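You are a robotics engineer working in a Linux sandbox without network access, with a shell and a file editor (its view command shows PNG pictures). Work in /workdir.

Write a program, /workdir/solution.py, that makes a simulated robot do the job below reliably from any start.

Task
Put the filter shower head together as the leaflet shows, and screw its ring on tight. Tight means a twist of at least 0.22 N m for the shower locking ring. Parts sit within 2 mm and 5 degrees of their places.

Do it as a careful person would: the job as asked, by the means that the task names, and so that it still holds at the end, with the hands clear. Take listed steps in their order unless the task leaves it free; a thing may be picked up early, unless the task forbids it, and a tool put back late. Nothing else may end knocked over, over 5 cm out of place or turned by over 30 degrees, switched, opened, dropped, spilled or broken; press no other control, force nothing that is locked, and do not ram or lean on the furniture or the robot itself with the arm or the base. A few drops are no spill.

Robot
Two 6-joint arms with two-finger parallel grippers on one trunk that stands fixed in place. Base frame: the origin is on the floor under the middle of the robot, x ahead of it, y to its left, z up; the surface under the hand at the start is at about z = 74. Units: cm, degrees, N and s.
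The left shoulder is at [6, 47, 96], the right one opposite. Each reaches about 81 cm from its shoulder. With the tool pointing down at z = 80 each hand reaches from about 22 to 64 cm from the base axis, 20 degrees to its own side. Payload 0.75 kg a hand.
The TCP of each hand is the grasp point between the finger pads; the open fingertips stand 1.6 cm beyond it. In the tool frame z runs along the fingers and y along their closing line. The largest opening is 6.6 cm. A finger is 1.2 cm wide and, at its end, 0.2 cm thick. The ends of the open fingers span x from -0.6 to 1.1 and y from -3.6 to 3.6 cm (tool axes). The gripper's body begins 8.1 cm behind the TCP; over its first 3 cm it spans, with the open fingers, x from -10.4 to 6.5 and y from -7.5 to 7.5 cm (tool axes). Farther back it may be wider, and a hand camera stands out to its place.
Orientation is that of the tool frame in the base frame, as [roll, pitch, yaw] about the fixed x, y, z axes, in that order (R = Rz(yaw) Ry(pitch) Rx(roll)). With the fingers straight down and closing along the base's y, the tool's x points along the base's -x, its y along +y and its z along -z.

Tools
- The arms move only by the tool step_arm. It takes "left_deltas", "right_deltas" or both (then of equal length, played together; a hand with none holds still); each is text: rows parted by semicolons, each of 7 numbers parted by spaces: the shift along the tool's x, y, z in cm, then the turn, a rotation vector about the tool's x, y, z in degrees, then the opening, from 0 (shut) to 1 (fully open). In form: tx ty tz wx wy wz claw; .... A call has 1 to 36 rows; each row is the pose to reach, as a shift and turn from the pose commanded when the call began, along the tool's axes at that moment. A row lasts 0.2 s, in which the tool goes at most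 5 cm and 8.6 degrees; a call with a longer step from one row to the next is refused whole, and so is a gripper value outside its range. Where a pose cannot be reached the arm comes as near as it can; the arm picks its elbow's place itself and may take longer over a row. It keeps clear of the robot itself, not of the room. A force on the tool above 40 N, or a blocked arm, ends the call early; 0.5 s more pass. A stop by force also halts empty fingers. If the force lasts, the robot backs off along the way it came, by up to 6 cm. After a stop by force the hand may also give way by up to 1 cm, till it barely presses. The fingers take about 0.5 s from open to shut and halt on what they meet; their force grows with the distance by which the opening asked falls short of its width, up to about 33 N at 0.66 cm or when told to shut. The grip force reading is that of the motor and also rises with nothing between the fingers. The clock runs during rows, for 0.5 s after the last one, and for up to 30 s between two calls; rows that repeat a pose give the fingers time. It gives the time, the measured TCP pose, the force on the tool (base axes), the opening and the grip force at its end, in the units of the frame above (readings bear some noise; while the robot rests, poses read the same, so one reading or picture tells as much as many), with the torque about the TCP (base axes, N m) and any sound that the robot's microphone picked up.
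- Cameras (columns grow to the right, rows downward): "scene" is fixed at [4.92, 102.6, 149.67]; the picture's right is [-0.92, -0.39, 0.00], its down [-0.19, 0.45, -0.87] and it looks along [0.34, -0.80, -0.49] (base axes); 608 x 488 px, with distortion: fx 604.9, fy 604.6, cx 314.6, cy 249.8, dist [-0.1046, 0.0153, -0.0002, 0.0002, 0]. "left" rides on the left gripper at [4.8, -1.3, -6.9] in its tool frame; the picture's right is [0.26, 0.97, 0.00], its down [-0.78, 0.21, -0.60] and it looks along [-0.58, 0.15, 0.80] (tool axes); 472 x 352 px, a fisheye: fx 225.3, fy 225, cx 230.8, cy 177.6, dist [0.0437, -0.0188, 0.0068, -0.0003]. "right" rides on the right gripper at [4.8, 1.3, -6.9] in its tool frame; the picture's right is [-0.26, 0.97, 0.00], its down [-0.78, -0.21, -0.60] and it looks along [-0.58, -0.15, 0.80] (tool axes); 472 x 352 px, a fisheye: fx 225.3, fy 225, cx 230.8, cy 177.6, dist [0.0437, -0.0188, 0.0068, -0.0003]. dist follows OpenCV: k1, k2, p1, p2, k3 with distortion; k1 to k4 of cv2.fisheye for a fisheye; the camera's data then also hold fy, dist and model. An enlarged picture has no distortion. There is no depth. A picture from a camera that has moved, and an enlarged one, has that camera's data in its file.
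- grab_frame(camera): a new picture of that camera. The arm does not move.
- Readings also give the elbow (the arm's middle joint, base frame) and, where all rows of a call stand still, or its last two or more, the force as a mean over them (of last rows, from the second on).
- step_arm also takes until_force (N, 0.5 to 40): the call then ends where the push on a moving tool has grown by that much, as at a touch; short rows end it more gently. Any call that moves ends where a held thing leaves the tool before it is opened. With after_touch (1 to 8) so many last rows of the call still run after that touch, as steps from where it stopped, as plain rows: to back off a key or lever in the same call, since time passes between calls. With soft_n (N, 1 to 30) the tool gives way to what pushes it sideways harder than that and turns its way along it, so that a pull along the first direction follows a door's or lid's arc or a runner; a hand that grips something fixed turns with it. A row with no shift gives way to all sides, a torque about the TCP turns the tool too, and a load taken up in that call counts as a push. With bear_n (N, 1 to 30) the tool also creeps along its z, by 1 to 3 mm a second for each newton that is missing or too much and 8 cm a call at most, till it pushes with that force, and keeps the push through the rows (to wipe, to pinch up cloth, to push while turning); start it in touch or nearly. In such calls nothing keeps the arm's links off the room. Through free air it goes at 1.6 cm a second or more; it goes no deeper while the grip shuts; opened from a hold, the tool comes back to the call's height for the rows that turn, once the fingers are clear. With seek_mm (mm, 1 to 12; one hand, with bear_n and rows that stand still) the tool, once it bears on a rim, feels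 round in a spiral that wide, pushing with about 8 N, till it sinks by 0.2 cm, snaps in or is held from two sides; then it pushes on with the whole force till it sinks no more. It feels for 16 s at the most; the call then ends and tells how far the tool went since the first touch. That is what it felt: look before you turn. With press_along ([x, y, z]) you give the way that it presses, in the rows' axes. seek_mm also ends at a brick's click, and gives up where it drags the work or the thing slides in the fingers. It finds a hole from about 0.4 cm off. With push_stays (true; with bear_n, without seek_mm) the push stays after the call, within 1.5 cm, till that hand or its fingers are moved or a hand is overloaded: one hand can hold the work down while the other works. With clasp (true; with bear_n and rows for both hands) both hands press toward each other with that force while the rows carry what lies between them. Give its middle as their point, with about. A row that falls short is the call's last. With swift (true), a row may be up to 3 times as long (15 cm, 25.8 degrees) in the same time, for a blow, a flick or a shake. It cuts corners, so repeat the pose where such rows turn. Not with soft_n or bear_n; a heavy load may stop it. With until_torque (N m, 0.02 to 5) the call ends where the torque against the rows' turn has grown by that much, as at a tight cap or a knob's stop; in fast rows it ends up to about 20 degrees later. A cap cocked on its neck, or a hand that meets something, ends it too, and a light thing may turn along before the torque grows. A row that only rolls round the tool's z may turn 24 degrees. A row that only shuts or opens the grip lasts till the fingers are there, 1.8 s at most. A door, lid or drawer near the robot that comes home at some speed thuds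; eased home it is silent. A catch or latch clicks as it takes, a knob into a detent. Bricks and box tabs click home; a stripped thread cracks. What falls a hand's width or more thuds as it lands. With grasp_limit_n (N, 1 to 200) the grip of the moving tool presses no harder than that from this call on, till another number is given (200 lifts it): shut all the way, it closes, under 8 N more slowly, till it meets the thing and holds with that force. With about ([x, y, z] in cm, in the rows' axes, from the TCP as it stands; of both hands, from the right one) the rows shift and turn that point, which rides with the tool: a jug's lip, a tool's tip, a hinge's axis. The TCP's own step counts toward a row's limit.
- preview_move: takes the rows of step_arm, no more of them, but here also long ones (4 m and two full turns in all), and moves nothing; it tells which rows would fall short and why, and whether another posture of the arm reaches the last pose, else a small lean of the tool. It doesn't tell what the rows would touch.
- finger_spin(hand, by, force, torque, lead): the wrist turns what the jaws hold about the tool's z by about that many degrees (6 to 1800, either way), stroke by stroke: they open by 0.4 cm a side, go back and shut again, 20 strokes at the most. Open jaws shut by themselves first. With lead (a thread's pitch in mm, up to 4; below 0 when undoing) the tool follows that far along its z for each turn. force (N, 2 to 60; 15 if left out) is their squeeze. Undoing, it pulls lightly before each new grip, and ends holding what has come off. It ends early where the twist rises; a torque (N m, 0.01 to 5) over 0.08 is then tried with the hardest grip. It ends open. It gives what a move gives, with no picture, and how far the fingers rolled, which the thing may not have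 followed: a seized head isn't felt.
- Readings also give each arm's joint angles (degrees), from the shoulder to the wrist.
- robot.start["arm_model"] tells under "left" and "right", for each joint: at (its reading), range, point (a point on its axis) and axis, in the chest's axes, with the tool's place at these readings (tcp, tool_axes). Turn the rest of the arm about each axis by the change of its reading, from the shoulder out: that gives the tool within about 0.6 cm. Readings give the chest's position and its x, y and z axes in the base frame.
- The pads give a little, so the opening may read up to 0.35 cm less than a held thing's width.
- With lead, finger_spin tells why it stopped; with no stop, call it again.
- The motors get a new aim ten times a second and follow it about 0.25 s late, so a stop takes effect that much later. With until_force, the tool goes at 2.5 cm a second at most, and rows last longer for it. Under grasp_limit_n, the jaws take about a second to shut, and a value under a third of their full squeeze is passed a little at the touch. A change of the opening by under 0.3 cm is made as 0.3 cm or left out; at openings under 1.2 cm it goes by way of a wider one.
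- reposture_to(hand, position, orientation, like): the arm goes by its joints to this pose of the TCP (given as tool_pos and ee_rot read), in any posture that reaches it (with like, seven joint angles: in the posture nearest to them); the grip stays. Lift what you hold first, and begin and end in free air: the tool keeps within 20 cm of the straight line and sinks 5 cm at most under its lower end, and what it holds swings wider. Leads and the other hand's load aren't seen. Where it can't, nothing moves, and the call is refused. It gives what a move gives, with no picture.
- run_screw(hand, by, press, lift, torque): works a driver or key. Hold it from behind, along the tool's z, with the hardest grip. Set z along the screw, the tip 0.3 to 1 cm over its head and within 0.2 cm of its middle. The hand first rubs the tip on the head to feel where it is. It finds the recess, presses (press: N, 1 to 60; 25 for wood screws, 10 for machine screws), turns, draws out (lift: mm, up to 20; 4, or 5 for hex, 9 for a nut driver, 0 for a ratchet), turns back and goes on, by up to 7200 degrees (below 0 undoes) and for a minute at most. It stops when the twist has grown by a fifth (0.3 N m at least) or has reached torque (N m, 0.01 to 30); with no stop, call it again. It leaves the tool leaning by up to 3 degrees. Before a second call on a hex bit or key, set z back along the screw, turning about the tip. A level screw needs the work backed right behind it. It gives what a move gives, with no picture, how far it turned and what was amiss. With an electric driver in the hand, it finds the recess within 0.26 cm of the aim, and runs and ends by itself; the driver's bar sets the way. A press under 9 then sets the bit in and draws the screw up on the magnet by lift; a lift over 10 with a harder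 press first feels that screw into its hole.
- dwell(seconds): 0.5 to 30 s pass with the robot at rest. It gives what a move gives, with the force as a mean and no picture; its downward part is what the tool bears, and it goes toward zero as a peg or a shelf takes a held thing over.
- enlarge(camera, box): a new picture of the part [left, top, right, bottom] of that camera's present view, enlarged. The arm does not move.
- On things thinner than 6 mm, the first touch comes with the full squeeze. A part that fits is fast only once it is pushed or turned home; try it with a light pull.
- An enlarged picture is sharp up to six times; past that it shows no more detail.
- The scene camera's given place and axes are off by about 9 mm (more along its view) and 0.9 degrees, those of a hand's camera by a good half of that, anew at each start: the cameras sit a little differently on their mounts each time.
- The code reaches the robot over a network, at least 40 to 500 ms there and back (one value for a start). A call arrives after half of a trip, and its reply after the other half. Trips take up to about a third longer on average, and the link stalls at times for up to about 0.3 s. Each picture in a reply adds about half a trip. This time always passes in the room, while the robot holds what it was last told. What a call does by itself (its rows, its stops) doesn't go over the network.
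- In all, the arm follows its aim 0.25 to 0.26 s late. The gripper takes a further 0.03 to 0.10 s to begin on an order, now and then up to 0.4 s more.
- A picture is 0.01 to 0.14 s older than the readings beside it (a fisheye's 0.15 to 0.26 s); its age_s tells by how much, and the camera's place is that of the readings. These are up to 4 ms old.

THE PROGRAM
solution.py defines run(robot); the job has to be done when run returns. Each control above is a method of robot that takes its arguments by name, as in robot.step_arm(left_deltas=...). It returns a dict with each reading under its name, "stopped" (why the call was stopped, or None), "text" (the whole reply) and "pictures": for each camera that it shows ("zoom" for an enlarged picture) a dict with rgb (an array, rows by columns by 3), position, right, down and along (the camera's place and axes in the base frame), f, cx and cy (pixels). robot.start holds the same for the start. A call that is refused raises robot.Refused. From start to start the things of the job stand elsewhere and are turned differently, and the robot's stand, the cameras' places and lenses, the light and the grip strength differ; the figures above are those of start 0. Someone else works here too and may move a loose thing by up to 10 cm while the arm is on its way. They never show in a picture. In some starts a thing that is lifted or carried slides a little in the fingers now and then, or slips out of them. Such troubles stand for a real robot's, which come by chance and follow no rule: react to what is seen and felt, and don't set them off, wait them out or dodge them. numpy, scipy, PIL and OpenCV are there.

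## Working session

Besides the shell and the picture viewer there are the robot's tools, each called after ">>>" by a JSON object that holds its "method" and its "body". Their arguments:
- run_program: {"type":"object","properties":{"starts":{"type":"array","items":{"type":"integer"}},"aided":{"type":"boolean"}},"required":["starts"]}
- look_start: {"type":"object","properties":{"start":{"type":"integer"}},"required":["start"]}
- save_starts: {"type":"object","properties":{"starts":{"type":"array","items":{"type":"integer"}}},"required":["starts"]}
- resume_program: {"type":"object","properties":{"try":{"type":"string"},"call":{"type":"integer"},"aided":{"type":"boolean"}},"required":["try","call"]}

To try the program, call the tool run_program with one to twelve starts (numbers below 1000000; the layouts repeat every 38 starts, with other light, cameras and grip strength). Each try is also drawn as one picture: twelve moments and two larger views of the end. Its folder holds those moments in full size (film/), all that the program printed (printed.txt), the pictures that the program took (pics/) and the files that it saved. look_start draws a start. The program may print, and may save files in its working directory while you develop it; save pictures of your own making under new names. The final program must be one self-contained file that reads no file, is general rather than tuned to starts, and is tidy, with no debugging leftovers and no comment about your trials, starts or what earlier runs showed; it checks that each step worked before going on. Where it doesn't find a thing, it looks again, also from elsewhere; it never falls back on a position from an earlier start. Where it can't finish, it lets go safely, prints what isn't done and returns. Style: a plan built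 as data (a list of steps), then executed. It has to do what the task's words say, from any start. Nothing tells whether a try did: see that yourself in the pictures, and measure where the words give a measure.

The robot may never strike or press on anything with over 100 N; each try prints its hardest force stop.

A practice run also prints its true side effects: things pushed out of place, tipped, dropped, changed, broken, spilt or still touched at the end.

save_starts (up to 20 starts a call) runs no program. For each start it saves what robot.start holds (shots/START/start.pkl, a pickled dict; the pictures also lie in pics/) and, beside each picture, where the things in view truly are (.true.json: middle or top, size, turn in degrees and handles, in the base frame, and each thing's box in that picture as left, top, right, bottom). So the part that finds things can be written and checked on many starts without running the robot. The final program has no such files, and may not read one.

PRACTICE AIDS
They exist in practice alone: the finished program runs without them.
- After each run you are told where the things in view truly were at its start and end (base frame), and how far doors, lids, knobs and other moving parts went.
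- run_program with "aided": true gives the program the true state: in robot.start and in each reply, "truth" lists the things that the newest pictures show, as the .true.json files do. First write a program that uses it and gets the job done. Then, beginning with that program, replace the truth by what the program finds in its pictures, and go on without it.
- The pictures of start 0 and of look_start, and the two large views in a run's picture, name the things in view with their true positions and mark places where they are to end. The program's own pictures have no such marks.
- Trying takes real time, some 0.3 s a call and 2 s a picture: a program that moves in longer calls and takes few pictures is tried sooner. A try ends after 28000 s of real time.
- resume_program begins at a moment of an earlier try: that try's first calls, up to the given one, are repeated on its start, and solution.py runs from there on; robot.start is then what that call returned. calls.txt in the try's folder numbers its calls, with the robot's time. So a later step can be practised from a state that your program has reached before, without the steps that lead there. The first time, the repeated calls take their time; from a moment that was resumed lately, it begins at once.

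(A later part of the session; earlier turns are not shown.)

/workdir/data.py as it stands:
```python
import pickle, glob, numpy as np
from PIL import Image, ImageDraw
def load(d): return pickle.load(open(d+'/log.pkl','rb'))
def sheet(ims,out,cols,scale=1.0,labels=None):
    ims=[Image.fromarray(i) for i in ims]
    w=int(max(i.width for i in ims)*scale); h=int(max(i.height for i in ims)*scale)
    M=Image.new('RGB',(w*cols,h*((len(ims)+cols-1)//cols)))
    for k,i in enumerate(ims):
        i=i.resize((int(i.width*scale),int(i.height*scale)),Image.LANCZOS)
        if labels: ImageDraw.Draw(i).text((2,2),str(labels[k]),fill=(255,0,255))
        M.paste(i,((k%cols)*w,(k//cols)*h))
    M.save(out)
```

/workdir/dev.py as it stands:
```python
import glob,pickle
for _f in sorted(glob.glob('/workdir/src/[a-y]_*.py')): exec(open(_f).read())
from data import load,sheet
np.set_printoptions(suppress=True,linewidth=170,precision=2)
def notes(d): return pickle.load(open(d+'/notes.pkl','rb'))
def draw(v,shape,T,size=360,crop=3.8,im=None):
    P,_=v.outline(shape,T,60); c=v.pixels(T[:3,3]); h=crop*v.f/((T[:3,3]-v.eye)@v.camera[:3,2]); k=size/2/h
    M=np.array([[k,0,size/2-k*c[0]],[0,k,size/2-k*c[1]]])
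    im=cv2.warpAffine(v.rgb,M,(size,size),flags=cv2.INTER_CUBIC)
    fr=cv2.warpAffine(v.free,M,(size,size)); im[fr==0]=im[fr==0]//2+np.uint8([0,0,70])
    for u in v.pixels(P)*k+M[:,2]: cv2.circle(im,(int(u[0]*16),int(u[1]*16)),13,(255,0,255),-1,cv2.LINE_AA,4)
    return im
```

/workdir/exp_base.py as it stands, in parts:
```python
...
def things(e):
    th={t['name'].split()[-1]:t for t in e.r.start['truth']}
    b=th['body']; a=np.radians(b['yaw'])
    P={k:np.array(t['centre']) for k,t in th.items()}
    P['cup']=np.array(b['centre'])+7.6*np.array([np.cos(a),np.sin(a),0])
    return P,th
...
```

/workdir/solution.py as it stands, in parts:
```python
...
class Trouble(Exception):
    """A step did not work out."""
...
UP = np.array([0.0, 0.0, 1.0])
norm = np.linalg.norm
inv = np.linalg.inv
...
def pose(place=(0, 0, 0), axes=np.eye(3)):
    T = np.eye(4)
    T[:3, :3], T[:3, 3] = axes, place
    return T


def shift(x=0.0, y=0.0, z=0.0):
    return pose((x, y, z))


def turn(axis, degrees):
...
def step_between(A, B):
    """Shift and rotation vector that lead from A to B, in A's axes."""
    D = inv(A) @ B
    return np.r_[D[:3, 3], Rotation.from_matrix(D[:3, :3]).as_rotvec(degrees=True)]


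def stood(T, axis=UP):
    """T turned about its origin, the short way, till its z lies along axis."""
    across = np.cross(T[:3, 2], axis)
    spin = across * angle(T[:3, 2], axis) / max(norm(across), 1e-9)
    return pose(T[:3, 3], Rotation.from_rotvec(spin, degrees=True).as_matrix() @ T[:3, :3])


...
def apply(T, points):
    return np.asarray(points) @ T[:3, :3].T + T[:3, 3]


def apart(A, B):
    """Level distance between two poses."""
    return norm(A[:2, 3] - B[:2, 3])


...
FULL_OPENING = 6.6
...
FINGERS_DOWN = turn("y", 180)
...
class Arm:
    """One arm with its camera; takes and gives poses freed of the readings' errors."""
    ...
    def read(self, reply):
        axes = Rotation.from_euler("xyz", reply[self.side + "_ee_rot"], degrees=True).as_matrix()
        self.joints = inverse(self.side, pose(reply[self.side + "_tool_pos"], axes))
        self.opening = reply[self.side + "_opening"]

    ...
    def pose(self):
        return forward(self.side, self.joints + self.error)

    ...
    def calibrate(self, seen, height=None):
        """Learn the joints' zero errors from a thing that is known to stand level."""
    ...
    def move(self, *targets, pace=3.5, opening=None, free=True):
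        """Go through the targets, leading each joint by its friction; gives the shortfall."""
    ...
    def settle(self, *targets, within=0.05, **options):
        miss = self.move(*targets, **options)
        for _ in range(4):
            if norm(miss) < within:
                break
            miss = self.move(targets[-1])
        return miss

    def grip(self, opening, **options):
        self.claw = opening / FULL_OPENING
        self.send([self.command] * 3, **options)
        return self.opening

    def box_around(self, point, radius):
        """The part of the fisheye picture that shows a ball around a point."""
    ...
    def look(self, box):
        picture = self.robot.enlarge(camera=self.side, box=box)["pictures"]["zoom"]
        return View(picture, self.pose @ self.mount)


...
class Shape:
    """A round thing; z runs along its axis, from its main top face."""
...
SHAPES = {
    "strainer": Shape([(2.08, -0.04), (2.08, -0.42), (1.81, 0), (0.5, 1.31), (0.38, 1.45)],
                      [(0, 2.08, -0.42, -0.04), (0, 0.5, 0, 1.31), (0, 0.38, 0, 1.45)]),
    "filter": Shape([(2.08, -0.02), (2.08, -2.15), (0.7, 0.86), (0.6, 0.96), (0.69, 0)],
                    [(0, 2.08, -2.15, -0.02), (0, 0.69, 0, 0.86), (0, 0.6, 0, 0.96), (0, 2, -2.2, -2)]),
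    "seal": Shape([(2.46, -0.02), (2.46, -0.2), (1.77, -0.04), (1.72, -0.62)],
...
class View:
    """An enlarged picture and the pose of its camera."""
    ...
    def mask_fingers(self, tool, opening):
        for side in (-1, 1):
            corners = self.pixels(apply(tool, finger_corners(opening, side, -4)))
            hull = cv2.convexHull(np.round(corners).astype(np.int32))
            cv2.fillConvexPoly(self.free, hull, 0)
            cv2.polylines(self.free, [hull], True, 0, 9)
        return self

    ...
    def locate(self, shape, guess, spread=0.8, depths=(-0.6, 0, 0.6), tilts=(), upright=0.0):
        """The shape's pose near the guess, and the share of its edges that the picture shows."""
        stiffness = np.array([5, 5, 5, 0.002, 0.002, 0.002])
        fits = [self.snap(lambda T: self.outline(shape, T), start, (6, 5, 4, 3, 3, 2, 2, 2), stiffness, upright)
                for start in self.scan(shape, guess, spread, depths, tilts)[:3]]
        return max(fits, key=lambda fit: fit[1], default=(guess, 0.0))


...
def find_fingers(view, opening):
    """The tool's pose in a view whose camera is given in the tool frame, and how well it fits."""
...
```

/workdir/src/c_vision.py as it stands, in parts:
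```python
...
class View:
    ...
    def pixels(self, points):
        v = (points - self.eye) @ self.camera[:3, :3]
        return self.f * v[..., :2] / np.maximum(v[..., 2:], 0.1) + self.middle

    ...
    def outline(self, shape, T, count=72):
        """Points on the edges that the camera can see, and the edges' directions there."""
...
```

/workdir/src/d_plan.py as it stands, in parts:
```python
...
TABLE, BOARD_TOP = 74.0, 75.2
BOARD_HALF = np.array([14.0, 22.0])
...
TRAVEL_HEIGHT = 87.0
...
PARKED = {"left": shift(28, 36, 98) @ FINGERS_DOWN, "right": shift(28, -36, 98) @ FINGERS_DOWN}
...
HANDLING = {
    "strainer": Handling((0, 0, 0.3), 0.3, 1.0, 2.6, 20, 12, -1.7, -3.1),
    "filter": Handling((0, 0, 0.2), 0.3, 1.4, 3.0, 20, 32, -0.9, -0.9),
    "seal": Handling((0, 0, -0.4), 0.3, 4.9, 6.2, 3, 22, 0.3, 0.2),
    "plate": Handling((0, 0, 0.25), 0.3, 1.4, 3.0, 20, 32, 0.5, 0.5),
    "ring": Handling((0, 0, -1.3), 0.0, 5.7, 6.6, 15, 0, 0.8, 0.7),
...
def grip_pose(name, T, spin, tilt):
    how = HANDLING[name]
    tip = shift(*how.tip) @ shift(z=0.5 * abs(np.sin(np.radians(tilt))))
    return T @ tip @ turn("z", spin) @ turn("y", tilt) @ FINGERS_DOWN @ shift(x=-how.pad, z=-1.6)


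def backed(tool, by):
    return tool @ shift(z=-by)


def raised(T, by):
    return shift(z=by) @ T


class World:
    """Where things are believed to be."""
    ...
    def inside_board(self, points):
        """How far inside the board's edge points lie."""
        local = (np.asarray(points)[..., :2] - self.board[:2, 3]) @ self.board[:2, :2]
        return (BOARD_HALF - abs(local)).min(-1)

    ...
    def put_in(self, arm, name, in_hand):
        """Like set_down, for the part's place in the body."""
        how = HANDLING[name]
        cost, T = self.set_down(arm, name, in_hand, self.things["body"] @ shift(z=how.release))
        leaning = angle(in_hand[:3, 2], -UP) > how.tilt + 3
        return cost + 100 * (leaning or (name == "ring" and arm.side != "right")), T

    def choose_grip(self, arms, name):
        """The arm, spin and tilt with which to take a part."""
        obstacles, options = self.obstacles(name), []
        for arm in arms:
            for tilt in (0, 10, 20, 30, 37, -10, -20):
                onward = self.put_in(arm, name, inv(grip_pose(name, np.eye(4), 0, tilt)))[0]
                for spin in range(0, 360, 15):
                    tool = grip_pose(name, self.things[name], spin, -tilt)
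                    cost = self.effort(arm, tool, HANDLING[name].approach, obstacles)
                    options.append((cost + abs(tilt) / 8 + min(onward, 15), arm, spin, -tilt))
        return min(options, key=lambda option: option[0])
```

```bash
cd /workdir; python3 - <<'E'
s=open('src/d_plan.py').read()
s=s.replace('turn("y", tilt) @ FINGERS_DOWN','turn("y", -tilt) @ FINGERS_DOWN').replace("self.things[name], spin, -tilt)","self.things[name], spin, tilt)").replace("arm, spin, -tilt))","arm, spin, tilt))")
open('src/d_plan.py','w').write(s)
E
cat > src/e_job.py <<'E'
# ----------------------------------------------------------------- the job

class Job:
    def __init__(self, robot):
        self.robot = robot
        self.arms = [Arm(robot, side) for side in ("left", "right")]
        self.left, self.right = self.arms
        self.world = World()
        self.holder = None

    # -- moving about

    def travel(self, arm, target, **options):
        """Go to the target over the top of everything, the other hand out of the way."""
        other = self.left if arm is self.right else self.right
        if other is not self.holder and apart(other.pose, PARKED[other.side]) > 5:
            self.fly(other, PARKED[other.side])
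        self.fly(arm, target, **options)

    def fly(self, arm, target, **options):
        here, way = arm.pose, []
        if apart(here, target) > 3 or norm(step_between(here, target)[3:]) > 20:
            way = [raised(T, TRAVEL_HEIGHT - T[2, 3]) for T in (here, target) if T[2, 3] < TRAVEL_HEIGHT - 0.5]
        arm.move(*way, target, **options)

    # -- looking

    def view(self, arm, point, radius):
        return arm.look(arm.box_around(point, radius)).mask_fingers(arm.pose, arm.opening)

    def calibrate_camera(self, arm):
        view = arm.look([110, 50, 350, 230])
        view.camera = arm.mount
        tool, score = find_fingers(view, arm.opening)
        if score < 0.6:
            raise Trouble(f"the {arm.side} camera does not show the fingers clearly")
        arm.mount = inv(tool) @ arm.mount

    def inspect(self, arm, name, rough):
        """Measure a loose thing anew from close by."""
        shape, guess = SHAPES[name], self.world.things[name]
        view = self.view(arm, guess[:3, 3], 7 if rough else 4)
        if name == "body":
            T, score = view.locate(shape, guess, 3 if rough else 0.8, (-1, 0, 1), upright=30)
        elif rough:
            T, score = view.locate(shape, stood(guess), 3, (-1.2, 0, 1.2), (15, 30))
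        else:
            T, score = view.locate(shape, guess)
        if score < 0.3:
            raise Trouble(f"the {name} is not where it was")
        if not rough and name != "body" and self.world.inside_board(T[:3, 3]) > 1.5:
            T = arm.calibrate(T, BOARD_TOP - shape.foot)
        self.world.things[name] = T
        return T

    # -- handling

    def pick(self, name, choose):
        """Take a thing; gives the arm and the thing's pose in its hand."""
        how = HANDLING[name]
        thing = "body" if name == "handle" else name
        _, arm, spin, tilt = choose()
        self.travel(arm, backed(grip_pose(name, self.world.things[thing], spin, tilt), 8), opening=FULL_OPENING)
        T = self.inspect(arm, thing, True)
        _, _, spin, tilt = choose([arm])
        self.fly(arm, backed(grip_pose(name, T, spin, tilt), 3.5), rest=3)
        T = self.inspect(arm, thing, False)
        tool = grip_pose(name, T, spin, tilt)
        arm.move(backed(tool, 2), opening=how.approach)
        arm.settle(tool, within=0.12, pace=0.8)
        width = arm.grip(0, grasp_limit_n=how.squeeze)
        if not how.width - 0.6 < width < how.width + 0.35:
            raise Trouble(f"the fingers missed the {name}")
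        return arm, inv(arm.pose) @ T

    def see_held(self, arm, name, in_hand, view):
        T, score = view.locate(SHAPES[name], arm.pose @ in_hand, 0.6, (-0.4, 0, 0.4), (8,))
        if score < 0.3:
            raise Trouble(f"the {name} is not in the hand")
        view.cover.append((SHAPES[name], T))
        return inv(arm.pose) @ T

    def insert(self, arm, name, in_hand):
        how, shape, world = HANDLING[name], SHAPES[name], self.world
        for height in (4.5, 3.0):
            _, T = world.put_in(arm, name, in_hand)
            self.travel(arm, raised(T, height - how.release - shape.foot) @ inv(in_hand), rest=3)
            view = self.view(arm, apply(arm.pose, (0.8, 0, 3)), 5.2)
            in_hand = self.see_held(arm, name, in_hand, view)
            body, score = view.locate(SHAPES["body"], world.things["body"], 1.5, upright=30)
            if score < 0.2:
                raise Trouble("the body is not where it was")
            world.things["body"] = stood(body)
        _, T = world.put_in(arm, name, in_hand)
        tool = T @ inv(in_hand)
        top = max([0] + [HANDLING[part].seat for part in world.seated[-1:]])
        arm.settle(raised(tool, top + 0.35 - how.release - shape.foot), pace=0.8)
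        self.view(arm, apply(arm.pose, (0.8, 0, 2)), 5.2)
        miss = arm.move(raised(tool, top - 0.25 - how.release - shape.foot), pace=0.15, free=False)
        miss = arm.move(tool, pace=0.3, free=False)
        self.view(arm, apply(arm.pose, (0.8, 0, 2)), 5.2)
        return miss

    def let_go(self, arm, name, back=6):
        arm.grip(min(arm.opening + 0.8, FULL_OPENING))
        arm.move(raised(arm.pose, 2.5), pace=1.2, rest=0, free=False)
        arm.move(raised(arm.pose, back - 2.5), opening=FULL_OPENING)


E
cat > src/z_dev.py <<'E'

# ======== development only
import pickle, time, traceback
class Recorder:
    def __init__(s, robot):
        s._r = robot; s.start = robot.start; s.log = []; s.notes = []; s.clock = robot.start['clock']; s.out = open('trace.txt', 'w')
    def __getattr__(s, name):
        def call(**k):
            r = getattr(s._r, name)(**k)
            s.log.append((name, k, r)); s.clock = r.get('clock', s.clock)
            if r.get('stopped') or name not in ('step_arm', 'enlarge'): s.say(name, r['text'][:300].replace('\n', ' | ') if name != 'step_arm' else r['stopped'])
            return r
        return call
    def say(s, *a):
        s.out.write(f'{len(s.log) - 1:3d} {s.clock:6.1f} ' + ' '.join(str(np.round(x, 2)) if isinstance(x, (np.ndarray, float)) else str(x) for x in a) + '\n'); s.out.flush()
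    def note(s, kind, **k):
        s.notes.append((len(s.log) - 1, kind, k))
    def save(s):
        pickle.dump((s.start, s.log), open('log.pkl', 'wb'))
        pickle.dump(s.notes, open('notes.pkl', 'wb')); s.out.close()
def truth(rec):
    th = {t['name'].split()[-1]: t for t in rec.start['truth']}
    out = {}
    for k in SHAPES:
        if k not in th: continue
        t = th[k]; s = SHAPES[k]; T = pose(t['centre']) @ shift(z=-(s.top + s.foot) / 2)
        if k == 'body': T = T @ turn('z', t['yaw']) @ shift(7.6)
        out[k] = T
    b = th['board']
    return out, shift(*b['centre'][:2], BOARD_TOP) @ turn('z', (b['yaw'] + 45) % 90 - 45)
def instrument(rec):
    np.set_printoptions(suppress=True, linewidth=200)
    def wrap(cls, name, after):
        f = getattr(cls, name)
        def g(*a, **k):
            r = f(*a, **k); after(r, *a, **k); return r
        setattr(cls, name, g)
    def nm(shape): return next((k for k, v in SHAPES.items() if v is shape), 'stack')
    def located(r, v, shape, guess, *a, **k):
        rec.note('fit', name=nm(shape), shape=(shape.circles, shape.solids), T=r[0], q=r[1], camera=v.camera, guess=guess, args=a, kw=k, free=np.packbits(v.free), cover=[((c.circles, c.solids), T) for c, T in v.cover], pic=getattr(v, 'pic', None), tool=getattr(v, 'tool', None))
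        rec.say('   fit', nm(shape), float(r[1]), r[0][:3, 3], np.degrees(r[0][:2, 2]).round(1), 'moved', r[0][:3, 3] - guess[:3, 3])
    wrap(View, 'locate', located)
    def looked(v, arm, box):
        v.pic = len(rec.log) - 1; v.tool = arm.pose; rec.note('look', side=arm.side, joints=arm.joints, error=arm.error, mount=arm.mount, opening=arm.opening)
    wrap(Arm, 'look', looked)
    wrap(Arm, 'move', lambda r, arm, *t, **k: rec.say('      move', arm.side[0], t[-1][:3, 3].round(1), 'miss', r, 'q', arm.joints.round(0), '' if k.get('free', True) else rec.log[-1][2][arm.side + '_contact_force']))
    wrap(Arm, 'grip', lambda r, arm, o, **k: rec.say('   grip', arm.side, float(o), '->', r, rec.log[-1][2][arm.side + '_grip_force']))
    wrap(Arm, 'calibrate', lambda r, arm, *a: rec.say('   calib', arm.side, arm.error, r[:3, 3], np.degrees(r[:2, 2]).round(1)))
    wrap(Job, 'see_held', lambda r, job, arm, name, *a: rec.say('   held', name, r[:3, 3], np.degrees(r[:2, 2]).round(1)))
    wrap(Job, 'calibrate_camera', lambda r, job, arm: rec.say('mount', arm.side, arm.mount[:3, 3]))
    wrap(World, 'choose_grip', lambda r, w, arms, name: rec.say('choose', name, float(r[0]), r[1].side, r[2:]))
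def told(rec):
    for n, k, r in rec.log[::-1]:
        if r.get('pictures') and 'truth' in r:
            rec.say('TRUTH', [(t['name'].split()[-1], t['centre'], t['tilt'], t['foot_top_z']) for t in r['truth'] if t['name'].split()[-1] in SHAPES]); return
E
cat > x3.py <<'E'
def run(robot):
    rec = Recorder(robot); instrument(rec)
    try:
        job = Job(rec); w = job.world
        w.things, w.board = truth(rec)
        for arm in job.arms:
            job.fly(arm, shift(w.board[0, 3] - 4, 25 if arm is job.left else -20, 92) @ FINGERS_DOWN)
            job.calibrate_camera(arm)
        for name in ('strainer', 'filter', 'seal', 'plate', 'ring'):
            arm, H = job.pick(name, lambda arms=job.arms: w.choose_grip(arms, name))
            miss = job.insert(arm, name, H)
            job.let_go(arm, name)
            w.seated.append(name)
            v = job.view(arm, w.things['body'][:3, 3], 4.5); v.locate(SHAPES['body'], w.things['body'], upright=30); told(rec)
    except Exception:
        print(traceback.format_exc()[-700:])
    rec.save()
E
cat src/[a-z]_*.py x3.py > solution.py
cat >> dev.py <<'E'
def true_world(s):
    import json
    st=pickle.load(open(f'/workdir/shots/{s}/start.pkl','rb')); th={}
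    for f in glob.glob(f'/workdir/shots/{s}/pics/*.true.json'):
        for t in json.load(open(f))['things']: th[t['name'].split()[-1]]=t
    w=World()
    for k,sh in SHAPES.items():
        t=th[k]; T=pose(t['centre'])@shift(z=-(sh.top+sh.foot)/2)
        if k=='body': T=T@turn('z',t['yaw'])@shift(7.6)
        w.things[k]=T
    b=th['board']; w.board=shift(*b['centre'][:2],BOARD_TOP)@turn('z',(b['yaw']+45)%90-45)
    for k in SHAPES:
        if th[k]['tilt']>3:
            l=apply(inv(w.board),w.things[k][:3,3])[:2]; i=np.argmin(BOARD_HALF-abs(l)); d=w.board[:3,i]*np.sign(l[i]); t=np.radians(th[k]['tilt'])
            w.things[k]=stood(w.things[k],UP*np.cos(t)+d*np.sin(t))
    R=type('R',(),{'start':st}); return w,[Arm(R,'left'),Arm(R,'right')],th
def view_of(log,k):
    v=View(log[k['pic']][2]['pictures']['zoom'],k['camera']); v.free=np.unpackbits(k['free']).reshape(v.free.shape); v.cover=[(Shape(*c),T) for c,T in k['cover']]; return v
E
python3 - <<'E'
from dev import *
import time
for s in (2,17,11,5):
    w,arms,th=true_world(s); t=time.time()
    print(s,[(n,round(c,1),a.side,sp,ti) for n in ('strainer','filter','seal','plate','ring') for c,a,sp,ti in [w.choose_grip(arms,n)]],time.time()-t)
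E
```

```text
2 [('strainer', np.float64(1.3), 'right', 45, 10), ('filter', np.float64(1.3), 'left', 315, 10), ('seal', np.float64(0.1), 'right', 45, 0), ('plate', np.float64(0.1), 'right', 0, 0), ('ring', np.float64(0.2), 'right', 45, 0)] 0.9693467617034912
17 [('strainer', np.float64(2.3), 'left', 345, -10), ('filter', np.float64(0.2), 'left', 330, 0), ('seal', np.float64(0.9), 'left', 315, 0), ('plate', np.float64(1.4), 'right', 45, 10), ('ring', np.float64(15.0), 'right', 60, 0)] 1.1004440784454346
11 [('strainer', np.float64(0.3), 'left', 300, 0), ('filter', np.float64(0.1), 'left', 330, 0), ('seal', np.float64(1.3), 'right', 45, 10), ('plate', np.float64(1.3), 'right', 15, 10), ('ring', np.float64(15.0), 'right', 60, 0)] 1.0160558223724365
5 [('strainer', np.float64(1.4), 'left', 315, 10), ('filter', np.float64(0.1), 'left', 330, 0), ('seal', np.float64(4.0), 'right', 75, 20), ('plate', np.float64(2.7), 'left', 300, 20), ('ring', np.float64(15.1), 'right', 45, 0)] 0.953331470489502
```

```bash
cd /workdir; python3 - <<'E'
s=open('src/e_job.py').read()
s=s.replace("""            _, T = world.put_in(arm, name, in_hand)
            self.travel""","""            cost, T = world.put_in(arm, name, in_hand)
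            if cost >= 100:
                raise Trouble(f"the {name} cannot be put in as it is held")
            self.travel""")
open('src/e_job.py','w').write(s)
E
cat src/[a-z]_*.py x3.py > solution.py
```

```text
(no output)
```

>>> {"method": "run_program", "body": {"starts": [2,40,11,5], "aided": true}}

```text
start 2: the program ran to its end; ended at 47 s after 33 calls; force stops 0; side effects: none; picture: runs/009_start2/film.png
truly, at the start (base frame, cm): hand shower body middle [35.4, 5.7, 77.5], turned -89.0 degrees; mesh strainer middle [49.9, -2.5, 76.1], turned -82.0 degrees; bead filter middle [51.0, 7.8, 76.8], turned -169.0 degrees; shower seal middle [32.1, -20.7, 75.6], turned 95.0 degrees; spray plate middle [31.7, -29.0, 75.2], turned 19.0 degrees; shower locking ring middle [34.8, -12.3, 76.2], turned -89.0 degrees; green work board middle [41.2, -4.7, 74.6], turned -89.0 degrees; shower head leaflet middle [68.6, 1.8, 87.3], turned -90.0 degrees
truly, at the end (base frame, cm): hand shower body middle [35.4, 5.8, 77.5], turned -89.0 degrees; mesh strainer middle [35.6, -1.8, 76.7], turned -61.0 degrees; bead filter middle [42.1, 8.9, 76.8], turned -171.0 degrees; shower seal middle [32.1, -20.7, 75.6], turned 95.0 degrees; spray plate middle [31.7, -29.0, 75.2], turned 19.0 degrees; shower locking ring middle [34.8, -12.3, 76.2], turned -89.0 degrees; shower head leaflet middle [68.6, 1.8, 87.3], turned -90.0 degrees; green work board middle [41.2, -4.7, 74.6], turned -89.0 degrees
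Traceback (most recent call last):
  File "solution.py", line 795, in run
    arm, H = job.pick(name, lambda arms=job.arms: w.choose_grip(arms, name))
             ~~~~~~~~^^^^^^^^^^^^^^^^^^^^^^^^^^^^^^^^^^^^^^^^^^^^^^^^^^^^^^^
  File "solution.py", line 686, in pick
    T = self.inspect(arm, thing, False)
  File "solution.py", line 669, in inspect
    raise Trouble(f"the {name} is not where it was")
<run_path>.Trouble: the filter is not where it was

start 40: the program ran to its end; ended at 26 s after 18 calls; force stops 0; side effects: shower strainer is still touched; picture: runs/009_start40/film.png
truly, at the start (base frame, cm): hand shower body middle [35.4, 5.7, 77.5], turned -89.0 degrees; mesh strainer middle [49.9, -2.5, 76.1], turned -82.0 degrees; bead filter middle [51.0, 7.8, 76.8], turned -169.0 degrees; shower seal middle [32.1, -20.7, 75.6], turned 95.0 degrees; spray plate middle [31.7, -29.0, 75.2], turned 19.0 degrees; shower locking ring middle [34.8, -12.3, 76.2], turned -89.0 degrees; green work board middle [41.2, -4.7, 74.6], turned -89.0 degrees; shower head leaflet middle [68.6, 1.8, 87.3], turned -90.0 degrees
truly, at the end (base frame, cm): hand shower body middle [35.4, 5.7, 77.5], turned -89.0 degrees; mesh strainer middle [35.9, -2.2, 85.2], turned -66.0 degrees; bead filter middle [51.0, 7.8, 76.8], turned -169.0 degrees; shower seal middle [32.1, -20.7, 75.6], turned 95.0 degrees; spray plate middle [31.7, -29.0, 75.2], turned 19.0 degrees; shower locking ring middle [34.8, -12.3, 76.2], turned -89.0 degrees; green work board middle [41.2, -4.7, 74.6], turned -89.0 degrees; shower head leaflet middle [68.6, 1.8, 87.3], turned -90.0 degrees; boat funnel middle [39.5, 58.5, 76.2], turned -90.0 degrees; boat funnel middle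 [39.5, 64.0, 76.2], turned -90.0 degrees; funnel crown middle [31.5, 66.1, 74.6], turned -90.0 degrees; upper deck middle [48.5, 65.0, 75.0], turned -90.0 degrees; funnel crown middle [31.5, 72.3, 74.6], turned -90.0 degrees; wheelhouse middle [39.5, 71.5, 75.2], turned -80.0 degrees
Traceback (most recent call last):
  File "solution.py", line 796, in run
    miss = job.insert(arm, name, H)
  File "solution.py", line 707, in insert
    raise Trouble(f"the {name} cannot be put in as it is held")
<run_path>.Trouble: the strainer cannot be put in as it is held

start 11: the program ran to its end; ended at 43 s after 33 calls; force stops 0; side effects: none; picture: runs/009_start11/film.png
truly, at the start (base frame, cm): hand shower body middle [32.8, 14.5, 77.5], turned -100.0 degrees; mesh strainer middle [48.8, 7.9, 76.1], turned -62.0 degrees; bead filter middle [47.1, 25.9, 76.8], turned 78.0 degrees; shower seal middle [46.3, -0.6, 75.6], turned -121.0 degrees; spray plate middle [40.8, -19.3, 75.2], turned -130.0 degrees; shower locking ring middle [28.6, -3.5, 76.2], turned 36.0 degrees; green work board middle [35.2, 5.0, 74.6], turned -92.0 degrees; shower head leaflet middle [65.4, 12.7, 87.3], turned -87.0 degrees
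truly, at the end (base frame, cm): hand shower body middle [32.8, 14.4, 77.5], turned -100.0 degrees; mesh strainer middle [31.4, 6.9, 76.7], turned -56.0 degrees; bead filter middle [41.2, 20.4, 76.8], turned 60.0 degrees; shower seal middle [46.3, -0.6, 75.6], turned -121.0 degrees; spray plate middle [40.8, -19.3, 75.2], turned -130.0 degrees; shower locking ring middle [28.6, -3.5, 76.2], turned 36.0 degrees; shower head leaflet middle [65.4, 12.7, 87.3], turned -87.0 degrees; green work board middle [35.2, 5.0, 74.6], turned -92.0 degrees
Traceback (most recent call last):
  File "solution.py", line 795, in run
    arm, H = job.pick(name, lambda arms=job.arms: w.choose_grip(arms, name))
             ~~~~~~~~^^^^^^^^^^^^^^^^^^^^^^^^^^^^^^^^^^^^^^^^^^^^^^^^^^^^^^^
  File "solution.py", line 686, in pick
    T = self.inspect(arm, thing, False)
  File "solution.py", line 669, in inspect
    raise Trouble(f"the {name} is not where it was")
<run_path>.Trouble: the filter is not where it was

start 5: the program ran to its end; ended at 99 s after 59 calls; force stops 0; side effects: none; picture: runs/009_start5/film.png
truly, at the start (base frame, cm): hand shower body middle [35.7, 18.5, 77.5], turned -84.0 degrees; mesh strainer middle [51.3, 7.7, 76.1], turned -174.0 degrees; bead filter middle [49.4, 22.0, 76.8], turned 169.0 degrees; shower seal middle [29.0, -21.2, 74.4], turned -73.0 degrees; spray plate middle [35.4, -8.5, 76.1], turned 166.0 degrees; shower locking ring middle [45.2, -2.9, 76.2], turned -79.0 degrees; green work board middle [39.8, 7.5, 74.6], turned -86.0 degrees; shower head leaflet middle [69.0, 5.2, 87.3], turned -94.0 degrees; boat funnel middle [39.5, 68.5, 76.2], turned -90.0 degrees
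truly, at the end (base frame, cm): hand shower body middle [35.6, 18.6, 77.5], turned -84.0 degrees; mesh strainer middle [36.3, 11.0, 76.7], turned -169.0 degrees; bead filter middle [36.3, 11.0, 77.9], turned 152.0 degrees; shower seal middle [33.8, -24.9, 74.4], turned -66.0 degrees; spray plate middle [35.4, -8.5, 76.1], turned 166.0 degrees; shower locking ring middle [45.2, -2.9, 76.2], turned -79.0 degrees; green work board middle [39.8, 7.5, 74.6], turned -86.0 degrees; boat funnel middle [39.5, 68.5, 76.2], turned -90.0 degrees
Traceback (most recent call last):
  File "solution.py", line 795, in run
    arm, H = job.pick(name, lambda arms=job.arms: w.choose_grip(arms, name))
             ~~~~~~~~^^^^^^^^^^^^^^^^^^^^^^^^^^^^^^^^^^^^^^^^^^^^^^^^^^^^^^^
  File "solution.py", line 686, in pick
    T = self.inspect(arm, thing, False)
  File "solution.py", line 669, in inspect
    raise Trouble(f"the {name} is not where it was")
<run_path>.Trouble: the seal is not where it was
```

```bash
cd /workdir; cat runs/009_start2/trace.txt | cut -c1-200
```

```text
  0    2.5       move l [37.2 25.  92. ] miss [0.15 0.03 0.11] q [-35.  10. 105.  -0.  66. -35.] 
  1    2.5 mount left [ 4.54 -1.37 -6.61]
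  2    4.9       move r [ 37.2 -20.   92. ] miss [-0.02 -0.03  0.32] q [41. 15. 97. -0. 68. 41.] 
  3    4.9 mount right [ 4.75  1.18 -6.97]
  3    4.9 choose strainer 1.34 right (45, 10)
  4    7.5       move l [28. 36. 98.] miss [ 0.03  0.11 -0.19] q [-27. -20. 126.  -0.  73. -27.] 
  5   10.1       move r [48.9 -3.5 85.5] miss [0.22 0.04 0.44] q [45. 55. 42.  0. 74.  0.] 
  6   10.1    fit strainer 0.51 [49.93 -1.98 75.4 ] [-1.4 -1.2] moved [ 0.03  0.52 -0.18]
  6   10.1 choose strainer 1.35 right (45, 10)
  7   12.4       move r [49.4 -2.5 80.8] miss [-0.07 -0.09 -0.17] q [46. 58. 43. -0. 66.  1.] 
  8   12.4    fit strainer 0.6 [49.82 -2.16 75.68] [-0.9 -0.6] moved [-0.1  -0.18  0.28]
  8   12.4    calib right [-0.   -0.16  0.31  0.25  0.81  0.05] [49.42 -2.42 75.61] [-0.1 -0. ]
  9   14.0       move r [49.2 -2.7 79.6] miss [-0.07 -0.02 -0.03] q [46. 61. 40. -1. 68.  1.] 
 10   15.8       move r [49.4 -2.4 77.6] miss [0.01 0.08 0.01] q [46. 63. 40. -0. 65.  1.] 
 11   17.6    grip right 0.0 -> 0.88 20.4
 12   20.5       move r [35.7 -1.8 86.8] miss [0.09 0.21 0.09] q [56. 36. 75.  0. 59. -4.] 
 13   20.5    fit strainer 0.61 [35.64 -2.02 84.21] [ 0.4 -0.2] moved [ 0.19  0.11 -0.42]
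 13   20.5    held strainer [ 0.37 -0.01  2.44] [-9.9 -0.7]
 13   20.5    fit body 0.55 [34.88 -2.13 80.19] [0.2 0.2] moved [-0.66 -0.23  0.39]
 14   22.4       move r [34.8 -2.2 86.1] miss [-0.09 -0.09  0.02] q [57. 35. 77. -1. 57. -2.] 
 15   22.4    fit strainer 0.51 [34.95 -2.04 83.52] [2.1 4.7] moved [-0.01  0.   -0.07]
 15   22.4    held strainer [0.38 0.   2.5 ] [-14.9   0. ]
 15   22.4    fit body 0.55 [34.84 -2.1  80.2 ] [0.2 0.1] moved [-0.03  0.03  0.01]
 16   24.8       move r [34.7 -2.3 83.5] miss [-0.03 -0.13 -0.04] q [58. 34. 85. -1. 45.  2.] 
 17   26.1       move r [34.7 -2.3 83.5] miss [0.07 0.06 0.01] q [57. 34. 85. -1. 45.  2.] 
 18   27.3       move r [34.7 -2.3 83.5] miss [ 0.01  0.11 -0.01] q [58. 34. 85. -1. 45.  2.] 
 19   28.6       move r [34.7 -2.4 83.5] miss [-0.02  0.01 -0.05] q [58. 34. 85. -1. 44.  2.] 
 21   30.9       move r [34.7 -2.3 82.9] miss [-0.04 -0.19 -0.13] q [57. 35. 85. -0. 44.  1.] [-7.8, -10.4, 2.7]
 22   33.4       move r [34.7 -2.3 81. ] miss [-0.24 -0.18 -0.31] q [57. 36. 86. -0. 41.  1.] [1.4, 4.5, 6.2]
 24   35.1    grip right 1.7 -> 1.69 0.1
 25   36.3       move r [35.  -2.2 83.7] miss [0.05 0.08 0.23] q [57. 34. 85. -1. 44.  1.] [-2.4, -2.0, -8.2]
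 26   37.8       move r [34.9 -2.3 87. ] miss [0.03 0.08 0.13] q [57. 31. 83. -0. 49.  1.] 
 27   37.8    fit body 0.41 [34.9  -1.99 80.09] [-0.1 -0.3] moved [ 0.06  0.11 -0.11]
 27   37.8 TRUTH [('body', [35.4, 5.8, 77.5], 0, [75.2, 79.8]), ('strainer', [35.6, -1.8, 76.7], 0, [75.8, 77.7]), ('filter', [51.0, 7.8, 76.8], 0, [75.2, 78.4]), ('seal', [32.1, -20.7, 75.6], 0, [75.
 27   37.8 choose filter 1.41 left (315, 10)
 28   41.5       move r [ 28. -36.  98.] miss [-0.05 -0.1  -0.26] q [ 26. -20. 125.   1.  72.  26.] 
 29   44.8       move l [50.   8.8 87.2] miss [ 0.1  -0.41  1.08] q [-40.  46.  57.  -1.  68.   5.] 
 30   44.8    fit filter 0.72 [50.84  7.89 77.44] [1.5 0.8] moved [-0.16  0.09  0.02]
 30   44.8 choose filter 1.43 left (315, 10)
 31   46.8       move l [50.6  8.4 82.8] miss [-0.26  0.13 -0.07] q [-40.  50.  55.  -3.  65.   6.] 
 32   46.8    fit filter 0.04 [51.56  8.55 76.84] [2.4 2.2] moved [ 0.72  0.66 -0.6 ]
```

```bash
cd /workdir; grep -E "held|grip|TRUTH" runs/009_start40/trace.txt runs/009_start11/trace.txt -h | cut -c1-150; tail -n +5 runs/009_start5/trace.txt | cut -c1-170
cat > shw.py <<'E'
from dev import *
import sys
d=sys.argv[1]; lo,hi=(int(sys.argv[2]),int(sys.argv[3])) if len(sys.argv)>3 else (0,9999)
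st,log=load(d); P={}
for i,kind,k in notes(d):
    if kind=='fit' and lo<=k['pic']<=hi: P.setdefault(k['pic'],[]).append(k)
ims=[];lab=[]
for i,(n,kw,r) in enumerate(log):
    if n!='enlarge' or not lo<=i<=hi: continue
    im=r['pictures']['zoom']['rgb'].copy(); l=str(i)
    for k,c in zip(P.get(i,[]),[(255,0,255),(0,255,0),(255,255,0)]*9):
        v=view_of(log,k); pts,_=v.outline(Shape(*k['shape']),k['T'],48); l+=' %s %.2f'%(k['name'],k['q'])
        for u in v.pixels(pts): cv2.circle(im,(int(u[0]*16),int(u[1]*16)),14,c,-1,cv2.LINE_AA,4)
    ims.append(im); lab.append(l)
n=len(ims); cols=3 if n<=6 else 4 if n<=16 else 5 if n<=25 else 6
sheet(ims,'pics/m.png',cols,min(1,3.2/cols),lab)
E
python3 shw.py runs/009_start5 5 50
```

```text
 15   23.0    grip right 0.0 -> 0.88 17.9
 17   25.6    held strainer [ 0.18 -0.02  1.97] [-16.1  -0.5]
 15   22.4    grip left 0.0 -> 0.87 19.5
 17   25.2    held strainer [0.23 0.02 1.76] [-7.1 -1. ]
 19   27.0    held strainer [0.22 0.01 1.75] [-6.2 -1.8]
 25   35.5    grip left 1.67 -> 1.67 0.0
 28   38.1 TRUTH [('body', [32.8, 14.4, 77.5], 0, [75.2, 79.8]), ('strainer', [31.4, 6.9, 76.7], 0, [75.8, 77.7]), ('filter', [47.1, 25.9, 76.8], 0, [
  3    5.5 choose strainer 1.42 left (315, 10)
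  4    9.0       move r [ 28. -36.  98.] miss [-0.14 -0.06 -0.06] q [ 26. -20. 125.   0.  73.  26.] 
  5   11.9       move l [50.3  8.7 85.5] miss [0.   0.04 0.48] q [-41.  48.  55.  -1.  68.   5.] 
  6   11.9    fit strainer 0.66 [50.87  8.04 75.6 ] [3.7 2.6] moved [-0.43  0.34  0.01]
  6   11.9 choose strainer 1.48 left (315, 10)
  7   14.8       move l [50.8  8.7 81. ] miss [-0.1   0.04 -0.06] q [-39.  51.  56.  -6.  63.   8.] 
  8   14.8    fit strainer 0.7 [51.22  8.09 75.71] [3.6 2.7] moved [0.35 0.05 0.11]
  8   14.8    calib left [-0.    0.24 -0.33  4.16 -0.98  0.58] [52.66  9.05 75.64] [0.2 0.2]
  9   16.9       move l [52.5  9.3 79.6] miss [-0.11  0.03 -0.19] q [-38.  54.  54.  -6.  63.   9.] 
 10   19.1       move l [52.7  9.  77.7] miss [-0.08  0.   -0.27] q [-39.  57.  52.  -6.  62.   8.] 
 11   20.7       move l [52.7  9.  77.7] miss [0.08 0.07 0.11] q [-39.  57.  53.  -6.  62.   8.] 
 12   23.0    grip left 0.0 -> 0.9 18.2
 13   26.3       move l [36.4 10.9 86.6] miss [-0.04 -0.01  0.01] q [-50.  24.  96.  -5.  51.   4.] 
 14   26.3    fit strainer 0.61 [36.5  10.9  84.67] [ 2.4 -3.3] moved [-0.04 -0.05 -0.04]
 14   26.3    held strainer [0.3  0.04 1.89] [-14.1   0.5]
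 14   26.3    fit body 0.59 [37.57 12.03 80.19] [ 0.3 -0.1] moved [1.07 1.09 0.39]
 15   28.9       move l [37.4 12.1 85.5] miss [ 0.1   0.03 -0.02] q [-48.  22. 101.  -5.  44.   5.] 
 16   28.9    fit strainer 0.59 [37.47 12.01 83.65] [-0.3 -0.2] moved [-0.   -0.    0.01]
 16   28.9    held strainer [0.3  0.04 1.88] [-14.   0.]
 16   28.9    fit body 0.59 [37.6  11.99 80.16] [ 0.3 -0.2] moved [ 0.03 -0.04 -0.03]
 17   32.0       move l [37.5 12.1 82.8] miss [-0.12 -0.16 -0.1 ] q [-48.  25. 102.  -2.  40.  -6.] 
 18   33.4       move l [37.4 12.1 82.9] miss [0.01 0.14 0.03] q [-48.  25. 102.  -3.  40.  -6.] 
 19   34.9       move l [37.4 12.1 82.9] miss [-0.07  0.04  0.01] q [-48.  25. 102.  -2.  40.  -7.] 
 20   36.4       move l [37.5 12.1 82.8] miss [-0.02 -0.    0.03] q [-48.  25. 102.  -2.  40.  -6.] 
 22   39.1       move l [37.5 12.1 82.2] miss [-0.03 -0.02 -0.25] q [-48.  26. 102.  -2.  39.  -7.] [0.8, -1.4, 5.2]
 23   42.0       move l [37.5 12.1 80.4] miss [-0.07  0.09 -0.34] q [-48.  28. 103.  -3.  36.  -7.] [1.4, -3.2, 5.1]
 25   44.3    grip left 1.7 -> 1.68 0.1
 26   45.8       move l [37.5 12.1 83. ] miss [ 0.14 -0.1   0.08] q [-48.  25. 102.  -3.  40.  -6.] [-0.3, -0.2, -8.1]
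 27   47.3       move l [37.3 12.2 86.4] miss [ 0.05 -0.02 -0.19] q [-48.  21. 100.  -3.  46.  -6.] 
 28   47.3    fit body 0.45 [37.55 12.07 80.06] [ 0.2 -0.4] moved [-0.05  0.07 -0.09]
 28   47.3 TRUTH [('body', [35.6, 18.5, 77.5], 0, [75.2, 79.8]), ('strainer', [36.4, 11.0, 76.7], 0, [75.8, 77.7]), ('filter', [49.4, 22.0, 76.8], 0, [75.2, 78.4]), ('sea
 28   47.3 choose filter 0.09 left (330, 0)
 29   50.5       move l [49.7 21.8 87.2] miss [0.03 0.12 0.21] q [-30.  35.  75.  -5.  71.  -0.] 
 30   50.5    fit filter 0.75 [50.23 23.44 77.55] [ 0.4 -0.6] moved [0.83 1.44 0.13]
 30   50.5 choose filter 0.1 left (330, 0)
 31   53.3       move l [50.5 23.2 82.8] miss [-0.13  0.11 -0.21] q [-28.  39.  76.  -4.  67.   1.] 
 32   53.3    fit filter 0.76 [50.37 23.31 77.53] [ 0.4 -0.4] moved [ 0.15 -0.12 -0.01]
 32   53.3    calib left [ 0.    0.32 -0.34  4.05 -1.32  0.67] [50.47 23.21 77.47] [ 0.2 -0.2]
 33   55.5       move l [50.7 23.  81.3] miss [ 0.02 -0.03  0.14] q [-28.  41.  77.  -4.  65.   1.] 
 34   57.6       move l [50.7 23.1 79.3] miss [ 0.07 -0.18  0.01] q [-28.  42.  78.  -4.  62.   2.] 
 35   59.1       move l [50.7 23.1 79.3] miss [ 0.02 -0.07  0.11] q [-28.  42.  78.  -4.  62.   2.] 
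 36   61.2    grip left 0.0 -> 1.29 17.2
 37   64.3       move l [37.8 11.9 88.5] miss [ 0.03 -0.05  0.49] q [-48.  28.  84.  -4.  69.  -5.] 
 38   64.3    fit filter 0.68 [37.62 12.11 86.35] [ 0.2 -0. ] moved [ 0.05  0.05 -0.02]
 38   64.3    held filter [0.24 0.02 1.68] [-0.3  0.3]
 38   64.3    fit body 0.6 [37.67 12.01 80.37] [ 0.1 -0.1] moved [0.07 0.02 0.21]
 39   67.0       move l [37.8 11.8 87.3] miss [ 0.05  0.03 -0.38] q [-48.  28.  85.  -4.  67.   5.] 
 40   67.0    fit filter 0.69 [37.63 11.96 85.95] [-0.4  0.3] moved [ 0. -0. -0.]
 40   67.0    held filter [0.24 0.02 1.69] [-0.2  0.2]
 40   67.0    fit body 0.57 [37.66 12.02 80.4 ] [ 0.1 -0.1] moved [-0.01  0.01  0.02]
 41   70.1       move l [37.8 11.8 84.6] miss [-0.15  0.09 -0.22] q [-48.  31.  86.  -4.  65.  -0.] 
 42   71.9       move l [37.8 11.8 84.6] miss [ 0.1  -0.21  0.36] q [-48.  31.  87.  -4.  63.  -1.] 
 43   73.5       move l [37.8 11.8 84.6] miss [ 0.01 -0.07  0.15] q [-48.  31.  87.  -4.  63.  -1.] 
 44   75.2       move l [37.8 11.8 84.6] miss [-0.08  0.05 -0.04] q [-48.  31.  86.  -4.  63.  -1.] 
 45   76.7       move l [37.8 11.8 84.7] miss [ 0.02  0.09 -0.11] q [-48.  31.  86.  -4.  64.  -1.] 
 47   79.8       move l [37.8 11.8 84. ] miss [-0.03 -0.04 -0.14] q [-48.  31.  87.  -4.  63.  -1.] [-1.3, -0.2, 4.2]
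 48   83.1       move l [37.8 11.8 81.2] miss [-0.02  0.1  -0.22] q [-48.  34.  88.  -4.  59.  -1.] [-0.6, 0.3, 4.4]
 50   85.5    grip left 2.09 -> 2.07 0.0
 51   86.9       move l [37.8 11.8 83.9] miss [0.07 0.01 0.17] q [-48.  32.  87.  -3.  62.  -2.] [0.3, -0.1, -8.0]
 52   88.4       move l [37.8 11.8 87.2] miss [ 0.23 -0.11  0.27] q [-48.  29.  85.  -3.  67.  -2.] 
 53   88.4    fit body 0.41 [37.63 12.08 80.21] [-0.4  0.3] moved [-0.03  0.06 -0.19]
 53   88.4 TRUTH [('body', [35.6, 18.6, 77.5], 0, [75.2, 79.8]), ('strainer', [36.3, 11.0, 76.7], 0, [75.8, 77.7]), ('filter', [36.3, 11.0, 77.9], 0, [76.3, 79.5]), ('sea
 53   88.4 choose seal 15.05 right (45, 0)
 54   92.2       move l [28. 36. 98.] miss [ 0.01  0.26 -0.44] q [-27. -21. 126.  -5.  75. -27.] 
 55   95.1       move r [ 29.2 -21.   84. ] miss [0.08 0.03 0.42] q [ 48.  14. 119.  -0.  49.   3.] 
 56   95.1    fit seal 0.84 [ 28.97 -22.22  75.18] [-0.3  1.1] moved [-0.03 -1.02  0.38]
 56   95.1 choose seal 15.08 right (45, 0)
 57   97.9       move r [ 29.2 -21.9  79.9] miss [0.08 0.08 0.05] q [ 48.  18. 122.  -1.  41.   4.] 
 58   97.9    fit seal 0.03 [ 29.86 -22.69  75.04] [-5.5 -0.4] moved [ 0.89 -0.47 -0.14]
```

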